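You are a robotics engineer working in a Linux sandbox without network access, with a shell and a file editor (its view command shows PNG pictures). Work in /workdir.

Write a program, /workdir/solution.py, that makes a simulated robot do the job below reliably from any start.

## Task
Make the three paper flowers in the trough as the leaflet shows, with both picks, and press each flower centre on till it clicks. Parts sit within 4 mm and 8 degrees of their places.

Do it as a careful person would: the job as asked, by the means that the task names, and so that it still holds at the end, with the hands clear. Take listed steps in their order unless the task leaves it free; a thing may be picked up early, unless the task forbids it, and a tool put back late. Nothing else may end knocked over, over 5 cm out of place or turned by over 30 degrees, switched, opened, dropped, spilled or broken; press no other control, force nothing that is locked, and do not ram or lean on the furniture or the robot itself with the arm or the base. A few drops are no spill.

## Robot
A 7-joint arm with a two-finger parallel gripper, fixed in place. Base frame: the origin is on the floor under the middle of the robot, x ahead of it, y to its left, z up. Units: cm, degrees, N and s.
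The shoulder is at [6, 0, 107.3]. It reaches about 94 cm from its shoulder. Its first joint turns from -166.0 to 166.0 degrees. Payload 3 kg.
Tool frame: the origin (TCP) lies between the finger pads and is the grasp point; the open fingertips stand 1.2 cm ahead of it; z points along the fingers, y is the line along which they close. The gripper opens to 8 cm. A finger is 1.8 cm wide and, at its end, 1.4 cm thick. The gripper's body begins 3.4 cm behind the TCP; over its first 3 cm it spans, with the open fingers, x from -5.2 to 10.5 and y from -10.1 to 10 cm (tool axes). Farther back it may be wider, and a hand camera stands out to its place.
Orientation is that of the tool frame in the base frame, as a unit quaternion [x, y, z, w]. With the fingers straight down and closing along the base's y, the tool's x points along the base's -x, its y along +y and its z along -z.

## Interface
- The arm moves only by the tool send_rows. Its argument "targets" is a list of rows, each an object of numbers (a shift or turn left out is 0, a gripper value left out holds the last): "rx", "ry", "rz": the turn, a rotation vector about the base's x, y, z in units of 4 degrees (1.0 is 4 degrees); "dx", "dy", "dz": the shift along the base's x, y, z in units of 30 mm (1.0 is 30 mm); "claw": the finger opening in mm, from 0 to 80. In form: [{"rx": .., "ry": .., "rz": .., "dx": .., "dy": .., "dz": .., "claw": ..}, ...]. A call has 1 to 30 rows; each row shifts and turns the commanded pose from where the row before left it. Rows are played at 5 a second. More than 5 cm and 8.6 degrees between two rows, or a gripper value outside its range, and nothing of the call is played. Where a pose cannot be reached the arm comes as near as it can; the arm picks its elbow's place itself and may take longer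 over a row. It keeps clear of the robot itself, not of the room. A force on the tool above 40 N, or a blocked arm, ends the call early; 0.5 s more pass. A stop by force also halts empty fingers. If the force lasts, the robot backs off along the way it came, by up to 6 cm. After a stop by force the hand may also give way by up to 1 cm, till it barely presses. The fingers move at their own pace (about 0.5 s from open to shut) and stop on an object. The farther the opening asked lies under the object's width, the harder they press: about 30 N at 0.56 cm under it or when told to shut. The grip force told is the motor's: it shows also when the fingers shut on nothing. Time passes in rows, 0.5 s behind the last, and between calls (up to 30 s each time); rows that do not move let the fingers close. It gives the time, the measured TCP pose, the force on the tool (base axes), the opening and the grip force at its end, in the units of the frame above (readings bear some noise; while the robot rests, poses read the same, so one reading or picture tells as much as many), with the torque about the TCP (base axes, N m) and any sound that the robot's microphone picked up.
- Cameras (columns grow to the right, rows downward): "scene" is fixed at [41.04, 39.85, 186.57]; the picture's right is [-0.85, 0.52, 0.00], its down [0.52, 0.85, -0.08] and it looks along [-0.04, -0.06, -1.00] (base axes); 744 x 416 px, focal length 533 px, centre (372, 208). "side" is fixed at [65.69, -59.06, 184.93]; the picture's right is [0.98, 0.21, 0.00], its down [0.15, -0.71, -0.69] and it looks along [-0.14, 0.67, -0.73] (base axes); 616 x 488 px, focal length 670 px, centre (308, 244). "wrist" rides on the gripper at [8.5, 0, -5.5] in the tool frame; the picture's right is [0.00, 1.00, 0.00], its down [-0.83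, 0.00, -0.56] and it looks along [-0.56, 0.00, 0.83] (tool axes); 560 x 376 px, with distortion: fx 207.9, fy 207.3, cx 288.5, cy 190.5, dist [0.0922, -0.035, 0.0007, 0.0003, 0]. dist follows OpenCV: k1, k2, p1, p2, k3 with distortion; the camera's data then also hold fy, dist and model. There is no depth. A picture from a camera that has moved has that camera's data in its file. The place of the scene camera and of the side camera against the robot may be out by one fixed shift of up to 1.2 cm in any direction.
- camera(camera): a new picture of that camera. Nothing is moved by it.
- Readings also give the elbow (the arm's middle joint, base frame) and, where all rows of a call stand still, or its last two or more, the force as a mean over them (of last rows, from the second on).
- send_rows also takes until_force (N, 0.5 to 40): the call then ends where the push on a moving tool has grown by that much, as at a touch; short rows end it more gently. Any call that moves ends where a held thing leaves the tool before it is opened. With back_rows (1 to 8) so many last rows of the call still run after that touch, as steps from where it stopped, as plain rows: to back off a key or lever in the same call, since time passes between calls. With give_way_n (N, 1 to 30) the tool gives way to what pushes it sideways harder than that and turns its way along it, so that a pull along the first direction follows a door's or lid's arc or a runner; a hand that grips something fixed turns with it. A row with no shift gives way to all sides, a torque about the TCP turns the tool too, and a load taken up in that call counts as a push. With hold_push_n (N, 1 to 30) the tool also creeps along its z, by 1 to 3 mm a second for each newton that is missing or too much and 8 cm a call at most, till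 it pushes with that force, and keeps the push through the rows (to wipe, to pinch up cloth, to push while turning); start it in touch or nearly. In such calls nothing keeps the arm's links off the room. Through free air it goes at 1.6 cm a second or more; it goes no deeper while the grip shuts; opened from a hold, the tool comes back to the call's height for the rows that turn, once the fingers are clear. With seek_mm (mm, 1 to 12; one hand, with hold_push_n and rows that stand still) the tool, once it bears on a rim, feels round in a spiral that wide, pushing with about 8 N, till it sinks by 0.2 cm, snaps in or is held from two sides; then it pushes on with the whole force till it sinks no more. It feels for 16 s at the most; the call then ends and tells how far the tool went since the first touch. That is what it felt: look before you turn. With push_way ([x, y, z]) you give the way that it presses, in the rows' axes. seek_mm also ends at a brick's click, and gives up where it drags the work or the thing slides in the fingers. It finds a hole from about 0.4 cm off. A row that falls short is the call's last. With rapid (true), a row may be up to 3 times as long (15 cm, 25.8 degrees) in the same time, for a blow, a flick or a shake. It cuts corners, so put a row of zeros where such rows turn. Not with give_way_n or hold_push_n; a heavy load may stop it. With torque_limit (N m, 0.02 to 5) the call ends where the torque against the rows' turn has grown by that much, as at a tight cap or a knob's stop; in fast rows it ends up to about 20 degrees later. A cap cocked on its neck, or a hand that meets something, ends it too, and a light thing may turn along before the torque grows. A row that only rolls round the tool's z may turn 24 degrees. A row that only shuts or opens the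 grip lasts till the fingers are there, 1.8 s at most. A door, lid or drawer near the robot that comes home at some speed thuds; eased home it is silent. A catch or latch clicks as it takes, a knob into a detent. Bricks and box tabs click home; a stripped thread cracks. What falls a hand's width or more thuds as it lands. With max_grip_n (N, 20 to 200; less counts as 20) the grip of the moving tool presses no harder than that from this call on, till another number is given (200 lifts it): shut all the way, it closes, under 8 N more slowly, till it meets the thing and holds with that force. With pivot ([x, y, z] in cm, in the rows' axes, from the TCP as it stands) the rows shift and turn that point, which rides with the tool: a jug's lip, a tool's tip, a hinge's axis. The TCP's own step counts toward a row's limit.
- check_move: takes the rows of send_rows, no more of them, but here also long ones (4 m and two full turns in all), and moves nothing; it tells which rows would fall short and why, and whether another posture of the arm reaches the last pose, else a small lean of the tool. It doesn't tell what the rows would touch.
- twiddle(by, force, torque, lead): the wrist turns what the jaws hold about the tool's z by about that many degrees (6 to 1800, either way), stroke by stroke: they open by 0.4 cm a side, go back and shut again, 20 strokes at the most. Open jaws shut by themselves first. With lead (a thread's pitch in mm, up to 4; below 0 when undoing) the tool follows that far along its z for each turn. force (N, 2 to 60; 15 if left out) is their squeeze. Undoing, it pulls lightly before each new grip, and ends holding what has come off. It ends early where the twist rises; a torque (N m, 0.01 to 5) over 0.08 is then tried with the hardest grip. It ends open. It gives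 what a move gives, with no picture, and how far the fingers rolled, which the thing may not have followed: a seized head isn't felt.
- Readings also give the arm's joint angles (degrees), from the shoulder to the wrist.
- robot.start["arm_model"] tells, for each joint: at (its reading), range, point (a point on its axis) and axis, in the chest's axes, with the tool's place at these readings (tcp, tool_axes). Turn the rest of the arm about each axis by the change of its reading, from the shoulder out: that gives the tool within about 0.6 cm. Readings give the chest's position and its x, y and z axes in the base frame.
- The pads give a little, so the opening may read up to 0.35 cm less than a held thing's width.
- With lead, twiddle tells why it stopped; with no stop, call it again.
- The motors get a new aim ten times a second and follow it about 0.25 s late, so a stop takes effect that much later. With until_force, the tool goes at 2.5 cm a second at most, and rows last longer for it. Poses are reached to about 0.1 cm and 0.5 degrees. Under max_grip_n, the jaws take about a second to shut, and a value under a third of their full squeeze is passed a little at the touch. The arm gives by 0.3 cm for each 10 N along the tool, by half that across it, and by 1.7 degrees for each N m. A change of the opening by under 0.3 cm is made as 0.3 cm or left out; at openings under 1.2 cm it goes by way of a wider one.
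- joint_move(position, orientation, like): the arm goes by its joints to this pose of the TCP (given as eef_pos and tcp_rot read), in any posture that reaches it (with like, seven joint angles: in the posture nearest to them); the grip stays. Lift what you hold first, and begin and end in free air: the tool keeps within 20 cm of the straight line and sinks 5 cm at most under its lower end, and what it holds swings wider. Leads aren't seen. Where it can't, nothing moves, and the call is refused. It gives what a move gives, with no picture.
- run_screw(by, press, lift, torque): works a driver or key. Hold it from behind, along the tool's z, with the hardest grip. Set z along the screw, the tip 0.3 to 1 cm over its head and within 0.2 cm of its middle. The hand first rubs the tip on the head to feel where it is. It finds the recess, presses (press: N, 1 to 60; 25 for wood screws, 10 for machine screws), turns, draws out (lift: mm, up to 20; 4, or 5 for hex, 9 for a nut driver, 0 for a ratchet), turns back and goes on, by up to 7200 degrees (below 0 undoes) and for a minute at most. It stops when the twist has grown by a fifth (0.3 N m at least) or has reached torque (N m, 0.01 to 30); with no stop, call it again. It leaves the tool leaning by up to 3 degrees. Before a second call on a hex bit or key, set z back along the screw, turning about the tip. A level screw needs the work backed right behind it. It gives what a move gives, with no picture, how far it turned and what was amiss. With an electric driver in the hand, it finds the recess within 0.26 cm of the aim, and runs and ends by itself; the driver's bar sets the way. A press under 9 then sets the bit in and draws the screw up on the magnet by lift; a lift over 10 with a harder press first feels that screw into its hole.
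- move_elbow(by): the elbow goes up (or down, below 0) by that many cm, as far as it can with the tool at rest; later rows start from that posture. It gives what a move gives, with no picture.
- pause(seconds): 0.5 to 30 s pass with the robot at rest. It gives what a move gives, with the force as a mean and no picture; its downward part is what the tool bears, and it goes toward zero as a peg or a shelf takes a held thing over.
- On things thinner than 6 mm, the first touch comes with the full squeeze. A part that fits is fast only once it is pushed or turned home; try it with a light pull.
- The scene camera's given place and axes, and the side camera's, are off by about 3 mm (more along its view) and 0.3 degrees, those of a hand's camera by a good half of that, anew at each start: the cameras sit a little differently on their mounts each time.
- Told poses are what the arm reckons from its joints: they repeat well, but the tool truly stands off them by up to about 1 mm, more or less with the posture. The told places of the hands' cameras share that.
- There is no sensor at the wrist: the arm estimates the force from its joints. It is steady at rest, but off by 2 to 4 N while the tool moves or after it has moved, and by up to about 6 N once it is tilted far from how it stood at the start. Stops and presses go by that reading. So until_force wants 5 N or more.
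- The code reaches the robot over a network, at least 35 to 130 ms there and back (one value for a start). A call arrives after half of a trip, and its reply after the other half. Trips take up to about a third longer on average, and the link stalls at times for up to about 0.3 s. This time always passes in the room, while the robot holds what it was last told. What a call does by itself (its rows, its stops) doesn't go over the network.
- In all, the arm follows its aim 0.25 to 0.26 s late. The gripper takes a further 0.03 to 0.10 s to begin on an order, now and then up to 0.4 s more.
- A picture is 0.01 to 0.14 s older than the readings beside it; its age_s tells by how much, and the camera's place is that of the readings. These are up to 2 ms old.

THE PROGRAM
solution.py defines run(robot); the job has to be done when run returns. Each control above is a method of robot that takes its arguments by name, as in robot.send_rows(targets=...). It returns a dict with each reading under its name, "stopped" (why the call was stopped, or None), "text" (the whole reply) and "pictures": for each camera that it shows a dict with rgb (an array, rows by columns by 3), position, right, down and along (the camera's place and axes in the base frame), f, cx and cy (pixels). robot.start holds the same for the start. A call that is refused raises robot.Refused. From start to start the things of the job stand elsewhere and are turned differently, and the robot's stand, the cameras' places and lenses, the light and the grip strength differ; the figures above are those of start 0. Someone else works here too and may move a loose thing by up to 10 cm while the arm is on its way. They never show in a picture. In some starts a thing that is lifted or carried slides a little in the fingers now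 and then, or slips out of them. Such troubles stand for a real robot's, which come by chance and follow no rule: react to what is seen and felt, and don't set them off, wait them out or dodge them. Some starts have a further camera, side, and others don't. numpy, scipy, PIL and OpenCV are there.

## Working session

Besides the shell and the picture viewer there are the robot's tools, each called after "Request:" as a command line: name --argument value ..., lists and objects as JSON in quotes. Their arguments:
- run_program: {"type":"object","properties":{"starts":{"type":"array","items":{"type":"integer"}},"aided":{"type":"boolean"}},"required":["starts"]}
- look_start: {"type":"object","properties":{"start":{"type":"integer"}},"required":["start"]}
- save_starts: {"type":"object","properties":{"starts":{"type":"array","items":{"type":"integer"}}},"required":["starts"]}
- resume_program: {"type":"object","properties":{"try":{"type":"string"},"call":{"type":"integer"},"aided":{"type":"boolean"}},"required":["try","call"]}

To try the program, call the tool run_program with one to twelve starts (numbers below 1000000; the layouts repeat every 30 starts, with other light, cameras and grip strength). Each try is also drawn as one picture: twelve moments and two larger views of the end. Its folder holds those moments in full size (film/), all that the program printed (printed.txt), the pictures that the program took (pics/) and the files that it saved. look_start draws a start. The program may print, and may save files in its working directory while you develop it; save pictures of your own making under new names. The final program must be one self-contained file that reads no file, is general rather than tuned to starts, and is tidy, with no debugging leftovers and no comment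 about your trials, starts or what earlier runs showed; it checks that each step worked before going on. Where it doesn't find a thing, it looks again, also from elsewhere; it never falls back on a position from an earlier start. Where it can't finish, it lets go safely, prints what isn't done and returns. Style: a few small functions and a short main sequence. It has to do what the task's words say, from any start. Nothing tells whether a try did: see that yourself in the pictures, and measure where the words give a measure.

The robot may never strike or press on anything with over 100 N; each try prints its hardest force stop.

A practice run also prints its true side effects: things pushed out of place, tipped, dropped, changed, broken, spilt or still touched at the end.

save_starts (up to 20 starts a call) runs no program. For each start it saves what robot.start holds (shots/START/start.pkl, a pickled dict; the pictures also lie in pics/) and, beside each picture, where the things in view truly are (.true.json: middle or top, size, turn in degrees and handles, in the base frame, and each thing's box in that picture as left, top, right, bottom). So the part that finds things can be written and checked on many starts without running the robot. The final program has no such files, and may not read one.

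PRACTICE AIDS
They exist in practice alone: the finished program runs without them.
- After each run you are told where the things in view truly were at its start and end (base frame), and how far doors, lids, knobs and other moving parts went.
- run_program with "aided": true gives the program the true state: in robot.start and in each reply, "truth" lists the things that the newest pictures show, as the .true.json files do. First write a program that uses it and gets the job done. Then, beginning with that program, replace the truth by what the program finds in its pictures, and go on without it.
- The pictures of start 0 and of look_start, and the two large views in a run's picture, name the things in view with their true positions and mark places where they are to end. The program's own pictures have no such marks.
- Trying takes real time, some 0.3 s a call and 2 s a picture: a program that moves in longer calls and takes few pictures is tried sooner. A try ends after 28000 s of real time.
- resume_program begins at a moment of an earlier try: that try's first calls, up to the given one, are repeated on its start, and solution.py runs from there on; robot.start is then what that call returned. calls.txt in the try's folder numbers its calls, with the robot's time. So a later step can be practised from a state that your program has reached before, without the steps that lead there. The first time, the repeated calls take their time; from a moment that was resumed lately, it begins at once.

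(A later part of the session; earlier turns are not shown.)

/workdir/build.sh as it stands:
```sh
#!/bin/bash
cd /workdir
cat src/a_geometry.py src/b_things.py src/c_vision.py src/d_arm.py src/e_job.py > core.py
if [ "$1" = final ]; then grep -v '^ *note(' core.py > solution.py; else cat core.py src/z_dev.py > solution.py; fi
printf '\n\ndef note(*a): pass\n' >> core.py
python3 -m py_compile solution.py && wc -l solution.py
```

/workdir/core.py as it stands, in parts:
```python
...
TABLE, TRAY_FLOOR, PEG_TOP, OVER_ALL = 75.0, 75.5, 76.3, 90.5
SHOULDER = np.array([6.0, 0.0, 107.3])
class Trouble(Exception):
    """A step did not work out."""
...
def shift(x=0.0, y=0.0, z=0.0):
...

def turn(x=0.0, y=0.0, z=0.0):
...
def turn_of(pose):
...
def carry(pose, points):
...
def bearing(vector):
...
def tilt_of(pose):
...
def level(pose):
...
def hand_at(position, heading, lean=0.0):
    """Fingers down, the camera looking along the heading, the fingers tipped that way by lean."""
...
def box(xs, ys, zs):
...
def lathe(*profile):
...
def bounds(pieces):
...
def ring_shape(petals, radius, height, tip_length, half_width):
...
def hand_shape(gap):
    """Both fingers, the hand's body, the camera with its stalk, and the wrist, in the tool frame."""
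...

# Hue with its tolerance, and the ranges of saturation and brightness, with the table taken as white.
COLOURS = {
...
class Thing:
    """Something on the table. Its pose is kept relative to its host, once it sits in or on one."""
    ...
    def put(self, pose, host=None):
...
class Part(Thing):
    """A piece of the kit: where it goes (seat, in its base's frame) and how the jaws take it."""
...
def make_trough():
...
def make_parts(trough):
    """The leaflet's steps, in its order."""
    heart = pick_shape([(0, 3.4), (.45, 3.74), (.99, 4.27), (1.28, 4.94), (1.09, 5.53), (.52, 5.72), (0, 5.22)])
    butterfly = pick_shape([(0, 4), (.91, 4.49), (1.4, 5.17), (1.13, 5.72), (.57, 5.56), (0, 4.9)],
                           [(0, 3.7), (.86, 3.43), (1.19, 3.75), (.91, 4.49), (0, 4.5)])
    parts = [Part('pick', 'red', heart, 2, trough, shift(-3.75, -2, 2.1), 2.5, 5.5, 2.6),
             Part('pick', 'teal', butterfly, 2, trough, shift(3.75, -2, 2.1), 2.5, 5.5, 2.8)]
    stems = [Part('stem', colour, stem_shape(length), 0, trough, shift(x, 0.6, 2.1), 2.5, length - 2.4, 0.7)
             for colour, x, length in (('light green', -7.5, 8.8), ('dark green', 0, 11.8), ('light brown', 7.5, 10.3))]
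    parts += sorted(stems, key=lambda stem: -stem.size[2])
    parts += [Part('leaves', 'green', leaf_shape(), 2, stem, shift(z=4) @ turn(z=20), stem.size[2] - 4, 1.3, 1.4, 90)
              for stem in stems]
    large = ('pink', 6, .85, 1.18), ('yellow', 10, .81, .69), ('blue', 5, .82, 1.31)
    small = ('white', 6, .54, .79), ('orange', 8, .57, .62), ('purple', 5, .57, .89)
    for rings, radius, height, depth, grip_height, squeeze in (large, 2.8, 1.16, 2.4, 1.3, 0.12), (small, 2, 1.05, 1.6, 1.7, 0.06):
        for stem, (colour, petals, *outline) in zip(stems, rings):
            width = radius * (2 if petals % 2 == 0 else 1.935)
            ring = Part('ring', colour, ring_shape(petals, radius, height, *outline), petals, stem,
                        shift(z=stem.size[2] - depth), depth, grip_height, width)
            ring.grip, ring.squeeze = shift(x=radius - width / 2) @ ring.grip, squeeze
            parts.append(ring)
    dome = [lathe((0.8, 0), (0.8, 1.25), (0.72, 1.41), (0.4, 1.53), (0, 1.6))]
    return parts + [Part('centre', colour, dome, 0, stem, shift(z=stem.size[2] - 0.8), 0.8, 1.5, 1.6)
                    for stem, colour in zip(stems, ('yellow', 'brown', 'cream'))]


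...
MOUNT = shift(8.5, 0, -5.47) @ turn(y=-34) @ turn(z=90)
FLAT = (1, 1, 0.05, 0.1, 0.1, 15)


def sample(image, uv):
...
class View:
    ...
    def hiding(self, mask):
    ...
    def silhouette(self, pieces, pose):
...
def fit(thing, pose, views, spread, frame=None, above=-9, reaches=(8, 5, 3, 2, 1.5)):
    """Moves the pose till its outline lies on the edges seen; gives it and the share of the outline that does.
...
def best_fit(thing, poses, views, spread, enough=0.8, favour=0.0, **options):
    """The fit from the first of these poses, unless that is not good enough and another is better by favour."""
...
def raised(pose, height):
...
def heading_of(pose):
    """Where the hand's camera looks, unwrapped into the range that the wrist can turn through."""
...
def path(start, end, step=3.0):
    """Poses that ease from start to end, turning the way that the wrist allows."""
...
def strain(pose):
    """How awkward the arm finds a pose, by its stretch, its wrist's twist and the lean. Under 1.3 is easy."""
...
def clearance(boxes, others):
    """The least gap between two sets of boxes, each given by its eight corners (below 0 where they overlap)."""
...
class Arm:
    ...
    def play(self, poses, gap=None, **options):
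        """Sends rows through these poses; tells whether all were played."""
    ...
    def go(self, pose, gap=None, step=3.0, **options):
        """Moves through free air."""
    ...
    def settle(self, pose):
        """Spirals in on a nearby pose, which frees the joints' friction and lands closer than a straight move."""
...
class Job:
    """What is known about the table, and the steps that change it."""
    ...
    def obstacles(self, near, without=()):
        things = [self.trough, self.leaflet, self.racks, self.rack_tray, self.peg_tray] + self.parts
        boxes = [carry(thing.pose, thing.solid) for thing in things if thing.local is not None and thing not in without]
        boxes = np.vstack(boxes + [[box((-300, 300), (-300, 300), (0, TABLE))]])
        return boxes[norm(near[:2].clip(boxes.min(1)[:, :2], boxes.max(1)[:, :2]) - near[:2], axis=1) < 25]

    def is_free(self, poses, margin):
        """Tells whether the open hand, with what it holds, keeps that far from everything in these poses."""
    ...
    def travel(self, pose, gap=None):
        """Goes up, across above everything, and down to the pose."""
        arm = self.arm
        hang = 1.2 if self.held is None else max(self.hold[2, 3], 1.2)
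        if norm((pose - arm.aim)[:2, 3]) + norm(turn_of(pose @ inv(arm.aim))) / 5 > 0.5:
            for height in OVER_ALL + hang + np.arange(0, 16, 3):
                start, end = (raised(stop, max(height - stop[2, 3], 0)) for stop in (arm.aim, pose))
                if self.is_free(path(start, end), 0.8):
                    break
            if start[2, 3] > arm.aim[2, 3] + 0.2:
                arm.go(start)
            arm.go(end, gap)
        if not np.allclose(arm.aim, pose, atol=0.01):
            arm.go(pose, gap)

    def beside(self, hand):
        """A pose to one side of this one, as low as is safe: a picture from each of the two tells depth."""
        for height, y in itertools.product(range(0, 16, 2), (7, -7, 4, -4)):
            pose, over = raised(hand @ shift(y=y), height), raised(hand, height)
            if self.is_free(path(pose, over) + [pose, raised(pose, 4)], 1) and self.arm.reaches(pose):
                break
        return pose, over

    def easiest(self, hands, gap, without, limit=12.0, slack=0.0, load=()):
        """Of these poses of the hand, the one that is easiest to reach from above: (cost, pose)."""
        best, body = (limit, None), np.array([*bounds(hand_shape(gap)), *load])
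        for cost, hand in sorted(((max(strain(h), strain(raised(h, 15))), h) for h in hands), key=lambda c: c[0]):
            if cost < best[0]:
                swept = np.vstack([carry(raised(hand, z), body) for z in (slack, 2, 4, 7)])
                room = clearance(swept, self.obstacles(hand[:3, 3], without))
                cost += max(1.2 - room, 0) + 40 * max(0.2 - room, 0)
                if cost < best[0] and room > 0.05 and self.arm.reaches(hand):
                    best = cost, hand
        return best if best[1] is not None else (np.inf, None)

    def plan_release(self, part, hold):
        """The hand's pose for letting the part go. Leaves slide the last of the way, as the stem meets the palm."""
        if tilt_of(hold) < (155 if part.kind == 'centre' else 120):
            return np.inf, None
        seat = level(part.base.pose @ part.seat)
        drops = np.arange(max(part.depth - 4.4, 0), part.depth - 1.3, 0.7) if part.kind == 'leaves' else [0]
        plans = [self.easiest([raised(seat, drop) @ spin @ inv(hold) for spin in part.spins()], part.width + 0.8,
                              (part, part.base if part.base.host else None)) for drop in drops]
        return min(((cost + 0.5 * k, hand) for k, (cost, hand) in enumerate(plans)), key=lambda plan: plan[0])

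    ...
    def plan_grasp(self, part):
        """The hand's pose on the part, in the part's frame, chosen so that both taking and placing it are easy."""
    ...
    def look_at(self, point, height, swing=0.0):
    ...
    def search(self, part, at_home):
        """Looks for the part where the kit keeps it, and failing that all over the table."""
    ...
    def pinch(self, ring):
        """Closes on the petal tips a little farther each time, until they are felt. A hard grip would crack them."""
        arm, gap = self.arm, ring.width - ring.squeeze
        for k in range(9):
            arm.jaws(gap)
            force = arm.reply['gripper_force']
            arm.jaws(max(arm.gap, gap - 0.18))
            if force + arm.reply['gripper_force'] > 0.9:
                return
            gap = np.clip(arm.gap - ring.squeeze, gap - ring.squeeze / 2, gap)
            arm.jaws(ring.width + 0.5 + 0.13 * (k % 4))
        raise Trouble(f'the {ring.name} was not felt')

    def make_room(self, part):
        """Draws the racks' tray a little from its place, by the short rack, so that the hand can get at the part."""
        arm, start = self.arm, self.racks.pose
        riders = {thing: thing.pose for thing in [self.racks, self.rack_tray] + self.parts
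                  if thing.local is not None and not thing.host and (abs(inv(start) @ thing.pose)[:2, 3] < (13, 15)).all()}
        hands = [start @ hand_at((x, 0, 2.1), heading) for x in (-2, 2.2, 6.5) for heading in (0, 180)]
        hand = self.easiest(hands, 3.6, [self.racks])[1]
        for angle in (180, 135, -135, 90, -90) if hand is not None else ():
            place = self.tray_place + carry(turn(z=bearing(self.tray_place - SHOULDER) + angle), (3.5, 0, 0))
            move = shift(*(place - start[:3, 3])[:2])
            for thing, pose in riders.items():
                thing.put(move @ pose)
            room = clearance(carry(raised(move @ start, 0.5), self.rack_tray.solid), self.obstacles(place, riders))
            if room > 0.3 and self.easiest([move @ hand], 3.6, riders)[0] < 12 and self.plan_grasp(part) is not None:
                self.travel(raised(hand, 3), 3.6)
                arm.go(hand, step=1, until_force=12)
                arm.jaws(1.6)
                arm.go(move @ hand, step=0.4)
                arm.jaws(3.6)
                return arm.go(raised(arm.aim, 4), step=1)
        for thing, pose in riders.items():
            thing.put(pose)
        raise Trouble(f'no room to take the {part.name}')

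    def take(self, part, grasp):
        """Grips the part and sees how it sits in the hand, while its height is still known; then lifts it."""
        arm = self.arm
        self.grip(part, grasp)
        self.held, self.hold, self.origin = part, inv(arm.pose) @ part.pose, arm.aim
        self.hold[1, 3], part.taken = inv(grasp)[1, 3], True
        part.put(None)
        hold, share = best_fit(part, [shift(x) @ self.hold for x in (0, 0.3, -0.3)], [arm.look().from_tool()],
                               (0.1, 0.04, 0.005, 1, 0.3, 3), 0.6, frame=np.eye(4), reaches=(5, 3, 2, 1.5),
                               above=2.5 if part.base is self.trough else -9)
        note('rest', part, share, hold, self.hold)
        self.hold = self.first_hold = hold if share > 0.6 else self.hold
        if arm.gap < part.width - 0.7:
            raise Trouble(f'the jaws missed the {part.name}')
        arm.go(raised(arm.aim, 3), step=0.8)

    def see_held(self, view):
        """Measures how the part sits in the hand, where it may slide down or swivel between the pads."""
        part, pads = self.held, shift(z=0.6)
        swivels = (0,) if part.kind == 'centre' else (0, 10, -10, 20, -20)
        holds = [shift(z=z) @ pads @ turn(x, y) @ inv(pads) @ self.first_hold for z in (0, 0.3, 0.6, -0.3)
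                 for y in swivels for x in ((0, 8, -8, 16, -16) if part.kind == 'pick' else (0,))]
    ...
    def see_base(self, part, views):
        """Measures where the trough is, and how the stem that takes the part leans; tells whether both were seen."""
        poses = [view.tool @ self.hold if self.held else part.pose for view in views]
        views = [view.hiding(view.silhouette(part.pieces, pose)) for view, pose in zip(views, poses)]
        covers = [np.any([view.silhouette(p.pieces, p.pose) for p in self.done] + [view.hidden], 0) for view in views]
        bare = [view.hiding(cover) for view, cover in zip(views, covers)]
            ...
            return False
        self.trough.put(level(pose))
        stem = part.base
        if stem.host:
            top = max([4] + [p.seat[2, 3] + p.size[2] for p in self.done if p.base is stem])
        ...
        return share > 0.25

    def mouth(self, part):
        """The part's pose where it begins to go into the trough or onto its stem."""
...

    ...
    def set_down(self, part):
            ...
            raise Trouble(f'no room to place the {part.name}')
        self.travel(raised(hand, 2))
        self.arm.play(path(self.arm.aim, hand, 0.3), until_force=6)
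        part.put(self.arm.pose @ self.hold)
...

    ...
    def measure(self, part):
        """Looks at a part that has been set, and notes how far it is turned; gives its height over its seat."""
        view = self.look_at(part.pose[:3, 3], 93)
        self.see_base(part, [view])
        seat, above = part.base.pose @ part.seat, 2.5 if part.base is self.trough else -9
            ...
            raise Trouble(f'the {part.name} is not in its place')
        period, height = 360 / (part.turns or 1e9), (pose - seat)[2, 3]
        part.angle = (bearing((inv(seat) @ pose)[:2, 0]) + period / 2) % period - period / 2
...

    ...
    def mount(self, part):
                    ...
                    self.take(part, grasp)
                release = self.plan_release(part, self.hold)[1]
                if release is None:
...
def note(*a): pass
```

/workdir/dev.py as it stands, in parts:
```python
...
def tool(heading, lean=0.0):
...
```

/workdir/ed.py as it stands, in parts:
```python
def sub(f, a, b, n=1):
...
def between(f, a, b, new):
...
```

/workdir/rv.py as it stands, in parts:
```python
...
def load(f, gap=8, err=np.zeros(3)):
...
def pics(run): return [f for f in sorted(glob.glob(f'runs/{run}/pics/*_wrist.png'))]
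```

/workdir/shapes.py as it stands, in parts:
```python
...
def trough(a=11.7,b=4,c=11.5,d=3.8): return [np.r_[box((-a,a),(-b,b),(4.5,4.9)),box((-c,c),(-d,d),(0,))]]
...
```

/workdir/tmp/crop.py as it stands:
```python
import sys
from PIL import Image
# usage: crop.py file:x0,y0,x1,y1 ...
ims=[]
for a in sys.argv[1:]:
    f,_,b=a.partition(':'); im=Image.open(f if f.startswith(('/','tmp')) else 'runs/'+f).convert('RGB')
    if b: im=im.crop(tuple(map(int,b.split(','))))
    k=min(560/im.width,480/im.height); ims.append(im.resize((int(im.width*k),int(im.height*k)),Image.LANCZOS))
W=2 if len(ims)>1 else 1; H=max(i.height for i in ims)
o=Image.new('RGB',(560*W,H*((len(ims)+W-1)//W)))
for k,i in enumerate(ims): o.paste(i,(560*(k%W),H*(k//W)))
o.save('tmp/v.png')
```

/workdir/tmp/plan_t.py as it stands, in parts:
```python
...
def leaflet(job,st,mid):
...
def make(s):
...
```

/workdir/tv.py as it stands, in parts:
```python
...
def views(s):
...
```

View /workdir/tmp/v.png

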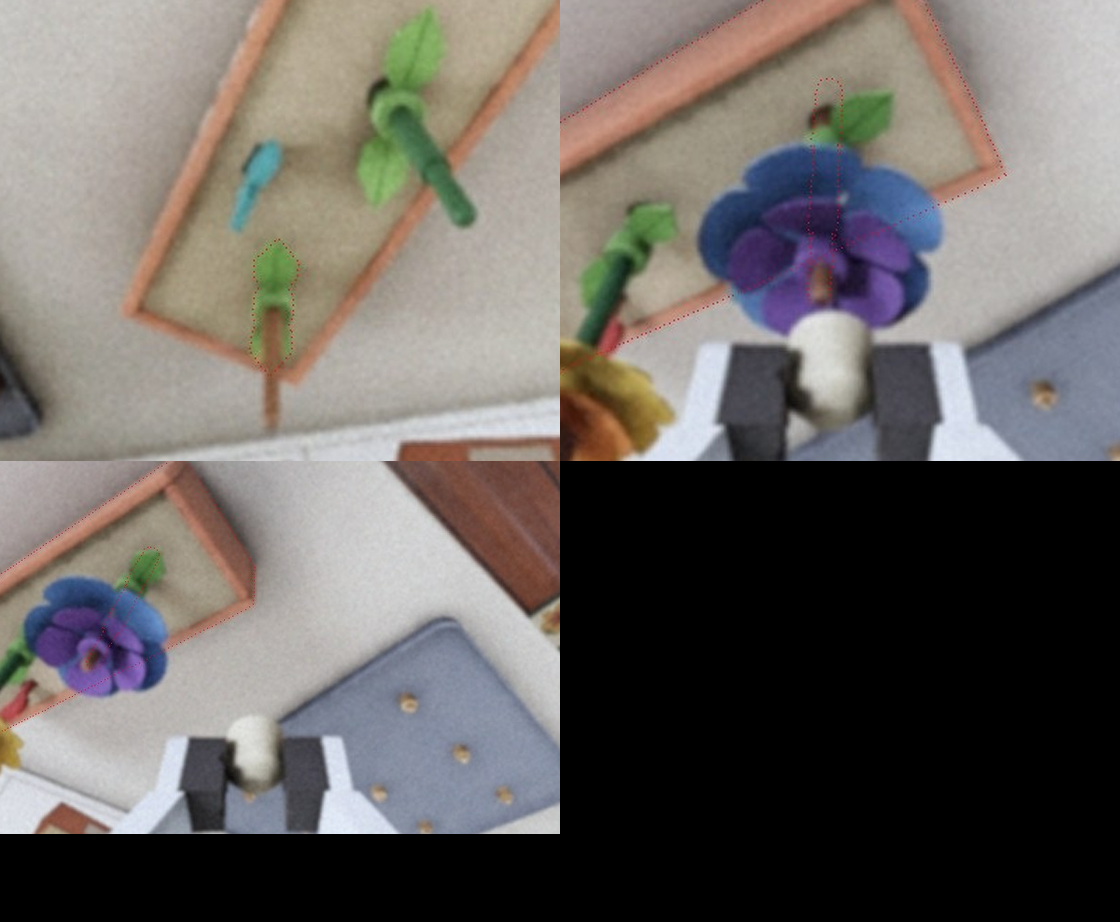

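```bash
cd /workdir; f() { sed -E 's/ e\[[^]]*\]//; s/; the comm.*//' | cut -c1-150; }; grep -m1 -B22 "hand met something" runs/038_start62/log.txt | f; echo; grep -m1 -B14 -A8 "crack" runs/038_start84/log.txt | f; echo; grep -m1 -B6 -A3 "no room to place" runs/038_start85/log.txt | f; echo; grep -B7 "did not go in" runs/038_start86/log.txt | f; ls runs/038_start86/pics | head -5
```

```text
    #252 t336 n1 [39.67 35.23 91.88] h7 F[-0.2, 2.2, -1.3] gap 2.22 0.1
    #253 t338 n4 [39.69 35.21 94.84] h7 F[-0.6, 0.2, -0.7] gap 2.22 0.1
    #254 t338 n1 [39.68 35.23 95.88] h7 F[0.0, 1.3, -0.6] gap 2.22 0.0
    #255 t341 n10 [16.71 54.08 94.99] h42 F[0.9, 0.1, -0.4] gap 8.0 0.1
    #257 t345 n15 [20.11 53.31 95.  ] h112 F[-1.0, 0.0, 0.5] gap 8.0 0.0
 p71 found green leaves 0.83 [24.06 52.09 75.5 ] yaw 45.6 tilt 1.7 | err [ 0.07 -0.02  0.07] yaw -0.4 true tilt 0
    #259 t349 n16 [26.08 53.52 91.71] h36 F[0.1, -0.1, 1.7] gap 8.0 0.1
    #260 t350 n3 [26.03 53.43 83.02] h36 F[1.0, 0.0, 1.9] gap 8.0 0.0
    #262 t352 n3 [26.03 53.44 91.7 ] h36 F[-1.5, -0.3, -0.8] gap 8.0 0.0
    #263 t355 n15 [23.45 54.4  91.71] h106 F[0.4, -0.3, 0.2] gap 8.0 0.1
    #264 t357 n3 [23.46 54.41 83.  ] h106 F[0.1, -0.2, 0.7] gap 8.0 0.1
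 p73 close green leaves 0.95 [24.04 52.08 75.47] yaw 45.7 tilt 1.0 | err [ 0.04 -0.03  0.04] yaw -0.3 true tilt 0
#265 PLAN green leaves 1.33 heading 46 lean 0
    #266 t358 n3 [23.41 54.39 91.69] h106 F[0.4, 0.8, -1.7] gap 8.0 0.0
    #267 t361 n13 [19.07 56.91 91.74] h46 F[0.3, -0.1, 0.3] gap 3.78 0.1
    #268 t363 n4 [19.06 56.92 80.76] h46 F[0.4, 0.2, 2.1] gap 3.78 0.1
 p74 close green leaves 0.97 [24.14 52.1  75.47] yaw 46.0 tilt 0.3 | err [0.13 0.   0.04] yaw -0.0 true tilt 0
    #270 t364 n3 [24.   52.02 80.78] h46 F[-0.3, 0.8, -0.6] gap 3.78 0.0
    #271 t365 n1 [24.02 52.01 80.79] h46 F[-0.1, 0.7, -0.3] gap 3.78 0.1
 p75 close green leaves 0.97 [24.03 52.08 75.55] yaw 45.6 tilt 0.1 | err [ 0.03 -0.02  0.13] yaw -0.4 true tilt 0
    #273 t367 n1 [24.03 52.02 78.85] h46 F[-0.4, 1.0, 2.4] gap 2.18 0.2
    #274 t368 n2 [24.02 52.05 78.03] h46 F[0.0, 0.1, 1.2] gap 2.18 0.1 stopped in row 2: the force on the tool changed by as much as was asked
TROUBLE the hand met something

 p101 found white ring 0.91 [43.14 59.52 76.3 ] yaw 19.5 tilt 0.0 | err [0.04 0.02 0.03] yaw -0.5 true tilt 0
 p101 found orange ring 0.83 [36.68 65.02 76.3 ] yaw 4.8 tilt 0.0 | err [0.08 0.02 0.03] yaw -0.2 true tilt 0
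 p101 found purple ring 0.90 [30.2  70.51 76.3 ] yaw 31.0 tilt 0.0 | err [0.17 0.05 0.03] yaw -1.0 true tilt 0
#414 PLAN blue ring 2.11 heading 50 lean 7
    #416 t470 n5 [43.76 70.83 91.64] h50 F[-1.2, -1.4, 0.9] gap 6.21 0.1
    #417 t471 n4 [43.75 70.85 81.64] h50 F[-0.2, 0.5, 0.8] gap 6.21 0.0
 p102 close blue ring 0.97 [49.03 66.47 76.3 ] yaw 31.4 tilt 0.1 | err [ 0.11  0.12 -0.02] yaw -0.6 true tilt 0
    #419 t472 n3 [49.02 66.29 81.61] h50 F[-0.5, 1.0, 0.7] gap 6.21 0.1
    #420 t473 n1 [49.04 66.28 81.61] h50 F[-0.2, 0.9, 1.1] gap 6.21 0.1
 p103 close blue ring 0.93 [48.93 66.43 76.36] yaw 31.9 tilt 0.2 | err [0.01 0.08 0.04] yaw -0.1 true tilt 0
    #422 t474 n1 [49.   66.41 79.65] h50 F[-1.4, -0.1, 1.8] gap 6.21 0.0
    #423 t476 n2 [49.02 66.35 77.64] h50 F[-0.8, -0.4, 1.8] gap 6.21 0.0
    #424 t478 n9 [48.97 66.41 77.63] h50 F[-0.5, -0.6, 1.0] gap 6.21 0.0
    #425 t479 n1 [48.98 66.41 77.67] h50 F[-0.3, 0.0, 1.6] gap 4.67 12.2
    #426 t480 n1 [48.98 66.41 77.68] h50 F[-0.2, -0.4, 1.3] gap 5.1 0.1 heard: crack
 p104 rest blue ring 0.54 [0.35 0.06 1.31] change [ 0.17 -0.03 -0.  ] | err [-0.01 -0.04  0.02] yaw -0.8 true tilt 0
    #428 t482 n4 [49.03 66.38 80.64] h50 F[1.2, -0.3, 0.4] gap 5.1 0.1
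    #429 t483 n4 [48.93 66.4  91.85] h50 F[-0.3, 0.9, 0.3] gap 5.1 0.0
    #430 t485 n9 [57.61 42.   91.8 ] h88 F[0.2, 0.0, 0.3] gap 5.1 0.0
 p105 held blue ring 0.00 [0.17 0.09 1.31] change [ 0.  0. -0.] [-0.    0.01  0.  ] 
TROUBLE the blue ring is not in the hand
 p106 held blue ring 0.00 [0.17 0.09 1.31] change [-0. -0.  0.] [ 0.   -0.01 -0.  ] 
    #433 t487 n1 [57.6  42.02 91.79] h88 F[0.0, 0.2, 0.4] gap 6.21 0.0

    #525 t629 n3 [34.4  68.56 77.88] h151 F[-0.3, -1.2, 1.5] gap 4.66 0.0
    #526 t632 n9 [34.38 68.57 77.87] h151 F[-0.5, -1.3, -0.5] gap 4.66 0.0
    #527 t632 n1 [34.39 68.57 77.87] h151 F[-0.5, -1.3, -0.5] gap 3.84 0.7
    #528 t633 n1 [34.38 68.57 77.87] h151 F[-0.4, -1.3, -0.5] gap 3.84 1.1
 p133 rest purple ring 0.81 [ 0.17 -0.08  1.64] change [-0.08 -0.02 -0.  ] | err [-0.04  0.09 -0.05] yaw 0.9 true tilt 0
    #530 t635 n4 [34.37 68.56 80.88] h151 F[-0.1, -0.6, -1.6] gap 3.84 0.9
TROUBLE no room to place the purple ring
 p134 held purple ring 0.89 [ 0.19 -0.09  1.64] change [ 0.02 -0.01  0.01] [-0.46  1.08  0.18] | err [ 0.07  0.18 -0.  ] yaw 0.7 true tilt 0
    #532 t638 n10 [34.41 68.57 94.42] h151 F[1.1, -1.2, -1.1] gap 3.84 0.9
TROUBLE no room to place the purple ring

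    #581 t762 n9 [59.38 40.25 91.82] h74 F[1.2, -0.3, 0.5] gap 1.45 25.4
 p163 held brown centre 0.90 [-0.09  0.02  1.85] change [0.   0.01 0.01] [-0.08  0.   -0.13] 
 p163 base trough 0.97 [59.03 40.85 75.14] yaw -150.7 tilt 0.3 | err [-0.06 -0.16  0.16] yaw 0.3 true tilt 0
 p163 stem dark green stem 0.87 [59.32 40.33 77.24] yaw -150.7 tilt 0.1 | err [-0.09 -0.08  0.14] yaw -0.0 true tilt 0
miss [-0.03 -0.    0.04] [-0.2  -0.32 -0.02]
    #583 t764 n5 [59.38 40.18 90.68] h74 F[0.4, 0.3, 2.6] gap 1.45 25.6 stopped in row 5: the force on the tool changed by as much as was asked
    #584 t765 n2 [59.28 40.32 91.84] h74 F[0.6, -1.1, -0.4] gap 1.45 25.5
TROUBLE the brown centre did not go in
--
 p184 held cream centre 0.81 [-0.39 -0.    1.8 ] change [ 0.  0. -0.] [-0.07 -0.   -0.02] 
 p184 base trough 0.94 [59.04 40.84 75.11] yaw -150.6 tilt 0.2 | err [-0.05 -0.16  0.12] yaw 0.4 true tilt 0
 p184 stem light brown stem 0.52 [52.8  36.64 77.21] yaw -150.6 tilt 1.3 | err [-0.19 -0.13  0.15] yaw -0.0 true tilt 0
miss [-0.06 -0.02 -0.02] [-0.37 -0.25  0.1 ]
    #657 t869 n9 [52.51 36.15 90.27] h75 F[1.4, -0.5, -1.0] gap 1.48 25.1
    #658 t870 n5 [52.56 36.07 89.23] h75 F[1.2, -1.3, 1.7] gap 1.48 24.9 stopped in row 5: the force on the tool changed by as much as was asked
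    #659 t871 n2 [52.42 36.21 90.23] h75 F[1.1, -1.7, 0.6] gap 1.48 25.2
TROUBLE the cream centre did not go in
000_scene.json
000_scene.png
000_side.json
000_side.png
000_wrist.json
```

```bash
cd /workdir; cat > tmp/p2.py <<'EOF'
import sys; sys.path.insert(0,'.')
from ed import *
# ring widths, one squeeze
between('b', "    large = ('pink', 6", "    dome = ", '''    large = ('pink', 6, 5.54, .85, 1.18), ('yellow', 10, 5.6, .81, .69), ('blue', 5, 5.42, .82, 1.31)
    small = ('white', 6, 4, .54, .79), ('orange', 8, 4, .57, .62), ('purple', 5, 3.87, .57, .89)
    for rings, radius, height, depth, grip_height in (large, 2.8, 1.16, 2.4, 1.3), (small, 2, 1.05, 1.6, 1.7):
        for stem, (colour, petals, width, *outline) in zip(stems, rings):
            ring = Part('ring', colour, ring_shape(petals, radius, height, *outline), petals, stem,
                        shift(z=stem.size[2] - depth), depth, grip_height, width)
            ring.grip = shift(x=(radius - width / 2) * (petals % 2)) @ ring.grip
            parts.append(ring)
''')
sub('e', '''        arm, gap = self.arm, ring.width - ring.squeeze
        for k in range(9):''', '''        arm, gap = self.arm, ring.width - 0.06
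        for k in range(12):''')
sub('e', "gap = np.clip(arm.gap - ring.squeeze, gap - ring.squeeze / 2, gap)", "gap = np.clip(arm.gap - 0.06, gap - 0.03, gap)")
# pegs
sub('e', '''        boxes = np.vstack(boxes + [[box((-300, 300), (-300, 300), (0, TABLE))]])
''', '''        pegs = carry(self.peg_tray.pose, PEGS)
        pegs = pegs[norm(pegs.mean(1)[:, :2] - near[:2], axis=1) > 1.2]
        boxes = np.vstack(boxes + [pegs, [box((-300, 300), (-300, 300), (0, TABLE))]])
''')
sub('b', '''# Hue with its tolerance''', '''PEGS = [box((x - 0.55, x + 0.55), (y - 0.55, y + 0.55), (0.5, 2)) for x in (-8.5, 0, 8.5) for y in (-8.5, 0, 8.5)]

# Hue with its tolerance''')
# slack when held
sub('e', "def plan_release(self, part, hold):", "def plan_release(self, part, hold, slack=0.0):")
sub('e', '''                              (part, part.base if part.base.host else None)) for drop in drops]''', '''                              (part, part.base if part.base.host else None), slack=slack) for drop in drops]''')
sub('e', "release = self.plan_release(part, self.hold)[1]", "release = self.plan_release(part, self.hold, 0.25)[1]")
# measure from several sides
between('e', "        view = self.look_at(part.pose[:3, 3], 93)\n", "        period, height", '''        for swing in 0, 40, -40:
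            view = self.look_at(part.pose[:3, 3], 93, swing)
            self.see_base(part, [view])
            seat, above = part.base.pose @ part.seat, 2.5 if part.base is self.trough else -9
            view = view.hiding(view.silhouette(part.base.pieces[1:], part.base.pose)) if part.kind == 'leaves' else view
            spins = (0, 12, -12, 24, -24) if part.turns else (0,)
            poses = [seat @ shift(z=z) @ turn(z=spin) for spin in spins for z in np.arange(0, part.depth, 0.6)]
            pose, share = best_fit(part, poses, [view], (0.05, 0.05, 0.2, 2, 2, 6), 0.6, above=above)
            note('check', part, view, share, pose)
            if share > (0.35 if swing else 0.45):
                break
        else:
            part.put(None)
            raise Trouble(f'the {part.name} is not in its place')
''')
# ring as the guide
between('e', "        stem = part.base\n        if stem.host:", "    def mouth", '''        return self.see_stem(part.base, views) if part.base.host else True

    def see_stem(self, stem, views):
        """Measures how a stem leans in its hole. Once it bears a ring, that is clearer to see than its tip."""
        rings = [part for part in self.done if part.base is stem and part.kind == 'ring']
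        guide = stem
        for ring in rings:
            guide = Thing(stem.name, ring.colours, [carry(ring.local, piece) for piece in ring.pieces], 1)
        spread = (0.02, 0.02, 0.1, 1.5, 1.5, 4) if rings else (0.02, 0.02, 0.01, 1.5, 1.5, 0.01)
        upright = self.trough.pose @ stem.seat
        pose, share = fit(guide, upright, views, spread, above=4.8, reaches=(5, 3, 2, 1.5))
        note('stem', guide, views[-1], share, pose)
        stem.put(pose @ turn(z=-turn_of(inv(upright) @ pose)[2]), self.trough)
        return share > 0.25

''')
EOF
python3 tmp/p2.py; ./build.sh; cat rv.py; cat > tmp/guide.py <<'EOF'
import sys,re,glob; sys.path.insert(0,'.')
from core import *
import core
from rv import load, pics
np.set_printoptions(suppress=True,precision=2,linewidth=200)
num=lambda s: np.array([float(x) for x in s.split()])
for run in sys.argv[1:]:
    L=open(f'runs/{run}/log.txt').read().split('\n'); P=pics(run)
    err=num(re.search(r'\[([^\]]*)\]$',[l for l in L if l.startswith('table')][-1])[1])
    cur=None; out=[]
    for i,l in enumerate(L):
        m=re.match(r' p(\d+) held (\w+ (?:centre|ring)) [\d.]+ \[([^\]]*)\]',l)
        if not m or 'base trough' not in L[i+1] or ' stem ' not in L[i+2]: continue
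        if m[2].split()[0] in ('pink','blue') or m[2]=='yellow ring': continue
        tr=make_trough(); parts=make_parts(tr); part=[p for p in parts if p.name==m[2]][0]
        t=re.search(r'trough [\d.]+ \[([^\]]*)\] yaw (\S+)',L[i+1]); tr.put(shift(*num(t[1]))@turn(z=float(t[2])))
        for p in parts[:parts.index(part)]: p.put(p.base.pose@p.seat,p.base)
        v=load(P[int(m[1])-1],part.width,err); hold=shift(*num(m[3]))@turn(y=180)
        hp=part.pieces if part.kind=='centre' else [lathe((2,0.9),(0.6,0),(2,1.05))]
        v=v.hiding(v.silhouette(hp,v.tool@hold))
        if cur!=m[2]: cur=m[2]; first=v; continue
        last='miss' in L[i+3] and not any(' held ' in x for x in L[i+4:i+6])
        if not last: continue
        class J: pass
        j=J(); j.done=parts[:parts.index(part)]; j.trough=tr; sh=[]
        core.note=lambda w,*a: sh.append(a[2])
        stem=part.base; top=(0,0,stem.size[2])
        Job.see_stem(j,stem,[first,v]); a=carry(stem.pose,top)
        p,s=fit(stem,tr.pose@stem.seat,[first,v],(0.02,0.02,0.01,1.5,1.5,0.01),above=max(q.seat[2,3]+q.size[2] for q in j.done if q.base is stem)-0.2,reaches=(5,3,2,1.5))
        out.append(f"{m[2][:3]}{m[2].split()[1][0]} {sh[0]:.2f}/{s:.2f} {(v.tool[:3,:3].T@(a-carry(p,top)))}")
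    print(run[9:],*out,sep=' | ')
EOF
python3 tmp/guide.py 038_start{64,65,68,82,83,85,86}
```

```text
1298 solution.py
from core import *
import json, glob
from tv import draw
def load(f, gap=8, err=np.zeros(3)):
    j = json.load(open(f.replace('.png', '.json'))); j['rgb'] = cv2.imread(f)[..., ::-1]
    return View(j, gap, np.array(err))
def pics(run): return [f for f in sorted(glob.glob(f'runs/{run}/pics/*_wrist.png'))]
64 | orar 0.98/0.37 [-0.06 -0.12  0.23] | orar 0.97/0.21 [-0.01 -0.09  0.17] | purr 0.93/1.00 [-0.    0.03  0.16] | purr 0.91/1.00 [-0.03  0.03  0.17] | yelc 0.84/0.70 [ 0.05 -0.03  0.09] | broc 0.69/0.29 [ 0.12 -0.06  0.03] | broc 0.73/0.28 [ 0.1  -0.06  0.05] | crec 0.90/0.80 [0.04 0.11 0.08] | crec 0.92/0.86 [0.06 0.05 0.09]
65 | orar 0.98/0.97 [-0.05  0.01  0.18] | purr 0.95/1.00 [-0.15 -0.01  0.25] | purr 0.92/0.97 [-0.15 -0.03  0.25] | yelc 0.94/0.80 [0.02 0.03 0.13] | broc 0.91/0.92 [ 0.03 -0.    0.08] | broc 0.95/1.00 [ 0.02 -0.03  0.1 ] | crec 0.82/0.89 [-0.03 -0.04  0.18]
68 | orar 0.89/0.68 [-0.01  0.03  0.14] | purr 0.91/0.35 [ 0.13 -0.01  0.11] | yelc 0.76/0.91 [ 0.01 -0.05  0.06] | broc 0.92/0.64 [0.03 0.06 0.06]
82 | yelc 1.00/0.90 [0.06 0.07 0.02] | broc 0.85/0.78 [ 0.02  0.01 -0.03] | crec 0.72/0.77 [-0.07  0.    0.07]
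83 | whir 0.71/0.94 [-0.29 -0.05  0.08] | yelc 0.86/0.90 [0.04 0.04 0.07] | broc 0.91/0.55 [-0.01 -0.02  0.1 ] | crec 0.93/0.64 [0.02 0.12 0.05]
85 | yelc 0.99/0.90 [0.04 0.02 0.07] | broc 0.94/0.08 [-0.13 -0.09  0.07] | crec 0.65/0.92 [0.05 0.   0.1 ]
86 | yelc 0.96/0.80 [ 0.06 -0.03  0.09] | broc 0.88/0.30 [-0.28 -0.08  0.06] | broc 0.89/0.98 [ 0.02 -0.01  0.13] | broc 0.86/0.34 [-0.18 -0.05  0.03] | crec 0.94/0.60 [-0.04 -0.    0.11] | crec 0.95/0.66 [-0.23  0.01  0.1 ] | crec 0.90/0.67 [-0.08 -0.01  0.11]
```

```bash
cd /workdir; cat > tmp/s21b.py <<'EOF'
import sys; sys.path.insert(0,'.'); sys.path.insert(0,'tmp')
from plan_t import *
job=make(21); job.peg_tray.put(shift(30.2,52.6,75)@turn(z=135)); job.leaflet.put(shift(65.58,43.15,75)@turn(z=-49.3)@turn(x=59.3))
for p in job.parts[:-3]: p.put(p.base.pose@p.seat,p.base)
c=job.parts[-3]; mid=carry(c.pose,(0,0,0.8)); print(mid, carry(inv(level(job.leaflet.pose)),mid), c.pose[:3,2], bearing(mid-SHOULDER))
body=bounds(hand_shape(2.4)); res=[]
for heading in range(0,360,10):
  for lean in (-43,-35,-25,-15,0,12,22):
    for roll in range(-30,31,5):
      h=hand_at(mid,heading,lean)@turn(roll)
      h=h@shift(-0.6*np.sign(lean),0,-0.5)
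      low=carry(h,np.vstack(hand_shape(2.4)[:2]))[:,2].min(); h=raised(h,max(75.15-low,0))
      s=max(strain(h),strain(raised(h,15)))
      if s>16: continue
      room=clearance(carry(h,body),job.obstacles(h[:3,3],(c,)))
      up=min(clearance(carry(raised(h,z),body),job.obstacles(h[:3,3],(c,))) for z in (2,4,7))
      if room>-0.3: res.append((round(s,1),heading,lean,roll,round(room,2),round(up,2),carry(inv(h),mid).round(1).tolist()))
print(len(res)); [print(r) for r in sorted(res)[:22]]
EOF
python3 tmp/s21b.py; grep -h " close yellow centre" runs/034_start21/log.txt | head -2 | cut -c1-140; ls runs/034_start21/*close_yellow_centre* | head -3
```

```text
[81.9 27.8 75.8] [22.3  2.4  0.8] [0.3 1.  0. ] 20.116338196919862
0
 p144 close yellow centre 1.00 [82.12 28.42 75.72] yaw -1.7 tilt 90.1 | err [ 0.19 -0.18 -0.08] yaw -0.0 true tilt 87
 p148 close yellow centre 1.00 [82.09 28.45 75.76] yaw -11.0 tilt 90.0 | err [ 0.04 -0.14 -0.04] yaw -0.0 true tilt 87
runs/034_start21/d144_close_yellow_centre.jpg
runs/034_start21/d148_close_yellow_centre.jpg
runs/034_start21/d152_close_yellow_centre.jpg
```

```bash
cd /workdir; cat > tmp/p3.py <<'EOF'
import sys; sys.path.insert(0,'.')
from ed import *
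between('e', "    def see_stem(self, stem, views):", "    def mouth", '''    def see_stem(self, stem, views):
        """Measures how a stem leans in its hole, by its bare end or by its top ring, whichever is clearer."""
        upright, worn = self.trough.pose @ stem.seat, [part for part in self.done if part.base is stem]
        bare = max([4] + [part.seat[2, 3] + part.size[2] for part in worn]) - 0.2
        fits = [fit(stem, upright, views, (0.02, 0.02, 0.01, 1.5, 1.5, 0.01), above=bare, reaches=CLOSE)]
        for ring in worn[1:][-1:]:
            guide = Thing(ring.name, ring.colours, [carry(ring.local, piece) for piece in ring.pieces], 1)
            fits.append(fit(guide, upright, views, (0.02, 0.02, 0.1, 1.5, 1.5, 4), reaches=CLOSE))
        pose, share = max(fits, key=lambda result: result[1])
        note('stem', stem, views[-1], share, pose)
        stem.put(upright @ turn(*turn_of(inv(upright) @ pose)[:2]), self.trough)
        return share > 0.25

''')
sub('e', "reaches=(5, 3, 2, 1.5)", "reaches=CLOSE", 0)
sub('c', "FLAT = (1, 1, 0.05, 0.1, 0.1, 15)\n", "FLAT = (1, 1, 0.05, 0.1, 0.1, 15)\nCLOSE = (5, 3, 2, 1.5)\n")
EOF
python3 tmp/p3.py; ./build.sh; python3 tmp/crop.py 034_start21/d144_close_yellow_centre.jpg 034_start21/d143*.jpg $PWD/shots/21/pics/000_scene.png $PWD/shots/21/pics/000_side.png 2>/dev/null || python3 tmp/crop.py 034_start21/d144_close_yellow_centre.jpg 037_start21/d003_leaflet.jpg $PWD/shots/21/pics/000_scene.png 034_start21/film/11_*.png 2>/dev/null || python3 tmp/crop.py 034_start21/d144_close_yellow_centre.jpg 037_start21/d003_leaflet.jpg $PWD/shots/21/pics/000_scene.png
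```

```text
1299 solution.py
```

View /workdir/tmp/v.png

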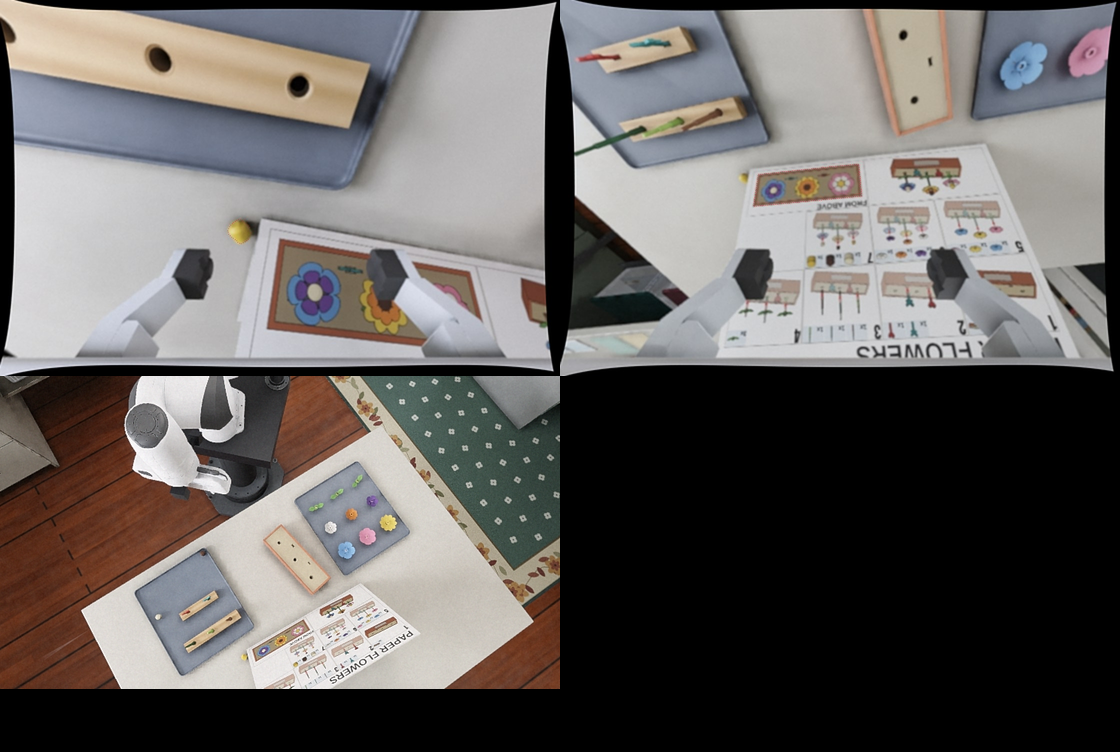

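```bash
cd /workdir; cat > tmp/p4.py <<'EOF'
import sys; sys.path.insert(0,'.')
from ed import *
sub('e', '''    def beside(self, hand):''', '''    def keep_low(self, goal):
        """Carries a part toward the goal without rising, as far as the way is free. So it has less far to fall."""
        start = end = self.arm.aim
        for pose in path(start, raised(goal, (start - goal)[2, 3]), 2):
            if strain(pose) > strain(start) + 1 or not self.is_free([raised(pose, z) for z in (0, 4, 8)], 1):
                break
            end = pose
        if norm((end - start)[:3, 3]) > 2:
            self.arm.go(end)

    def beside(self, hand):''')
sub('e', '''        arm.go(raised(arm.aim, 3), step=0.8)
''', '''        arm.go(raised(arm.aim, 3.7), step=0.8)
''')
sub('e', '''        arm = self.arm
        spin = level(inv(''', '''        arm = self.arm
        self.keep_low(release)
        spin = level(inv(''')
sub('e', '''        self.travel(raised(hand, 2))
        self.arm.play(path(self.arm.aim, hand, 0.3), until_force=6)''', '''        self.keep_low(hand)
        self.travel(raised(hand, 2))
        self.arm.play(path(self.arm.aim, hand, 0.3), until_force=6)''')
sub('e', '''                return arm.go(raised(arm.aim, 4), step=1)
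        for thing, pose in riders.items():
            thing.put(pose)
        raise Trouble(f'no room to take the {part.name}')
''', '''                return arm.go(raised(arm.aim, 4), step=1)
        for thing, pose in riders.items():
            thing.put(pose)
        self.drag(part)

    def drag(self, part):
        """Draws a part that the jaws cannot get round to a better spot, with the shut fingertips pressed on it."""
        arm, start, core = self.arm, part.pose, carry(part.pose, part.pieces[0])
        top, around = (*core.mean(0)[:2], core[:, 2].max()), self.obstacles(core[0], [part])
        hands = [hand_at(top, heading, lean) @ shift(-0.92 * np.sign(lean), y, -1.15)
                 for heading in range(0, 360, 10) for lean in (0, 12, 22, -25, -35, -43) for y in (0, 0.6, -0.6)]
        moves = [shift(*carry(turn(z=angle), (way, 0, 0))) for way in (4, 2.5) for angle in range(0, 360, 30)]
        sweeps = [[carry(shift(*t * move[:3, 3]) @ raised(start, 0.6), part.solid) for t in (0.5, 1)] for move in moves]
        for k in np.argsort([-clearance(np.vstack(sweep), around[:-1]) for sweep in sweeps])[:12]:
            part.put(moves[k] @ start)
            hand = self.easiest(hands, 0, [part], 16, move=moves[k])[1]
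            if hand is not None and self.plan_grasp(part) is not None:
                self.travel(raised(hand, 3), 0)
                arm.settle(raised(hand, 0.5))
                arm.play(path(arm.aim, raised(hand, -0.7), 0.08), until_force=5)
                arm.play(path(arm.aim, moves[k] @ arm.aim, 0.3), until_force=12)
                part.taken = True
                return arm.go(raised(arm.aim, 4), step=1)
        part.put(start)
        raise Trouble(f'no room to take the {part.name}')
''')
sub('e', "limit=12.0, slack=0.0, load=()):", "limit=12.0, slack=0.0, load=(), move=None):")
sub('e', '''                swept = np.vstack([carry(raised(hand, z), body) for z in (slack, 2, 4, 7)])
''', '''                stops = [hand] if move is None else [hand, move @ hand]
                swept = np.vstack([carry(raised(stop, z), body) for stop in stops for z in (slack, 2, 4, 7)])
''')
EOF
python3 tmp/p4.py; ./build.sh; cat > tmp/s21c.py <<'EOF'
import sys; sys.path.insert(0,'.'); sys.path.insert(0,'tmp')
from plan_t import *
for xy,A in ((81.9,27.8),164),((82.0,28.5),169),((82.0,28.5),-10),((82.0,28.5),80):
    job=make(21); job.peg_tray.put(shift(30.2,52.6,75)@turn(z=135)); job.leaflet.put(shift(65.58,43.15,75)@turn(z=-49.3)@turn(x=59.3))
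    for p in job.parts[:-3]: p.put(p.base.pose@p.seat,p.base)
    c=job.parts[-3]; c.put(shift(*xy,75.8)@turn(z=A)@turn(x=90)@shift(z=-0.8)); s=c.pose
    core.note=lambda w,*a: print('   plan',round(a[1][0],1)) if w=='plan' else None
    job.travel=lambda h,g: print('  hand',h[:3,3],round(heading_of(h)),round(180-tilt_of(h)),round(strain(h),1))
    job.arm.go=job.arm.settle=job.arm.play=lambda *a,**k: None
    t=time.time()
    try: job.drag(c); print('moved',carry(inv(level(job.leaflet.pose)),[s[:3,3],c.pose[:3,3]]),time.time()-t)
    except Trouble as e: print(e,time.time()-t)
EOF
python3 tmp/s21c.py
```

```text
1333 solution.py
no room to take the yellow centre 3.6564321517944336
no room to take the yellow centre 3.48626971244812
no room to take the yellow centre 3.5570626258850098
no room to take the yellow centre 3.3331243991851807
```

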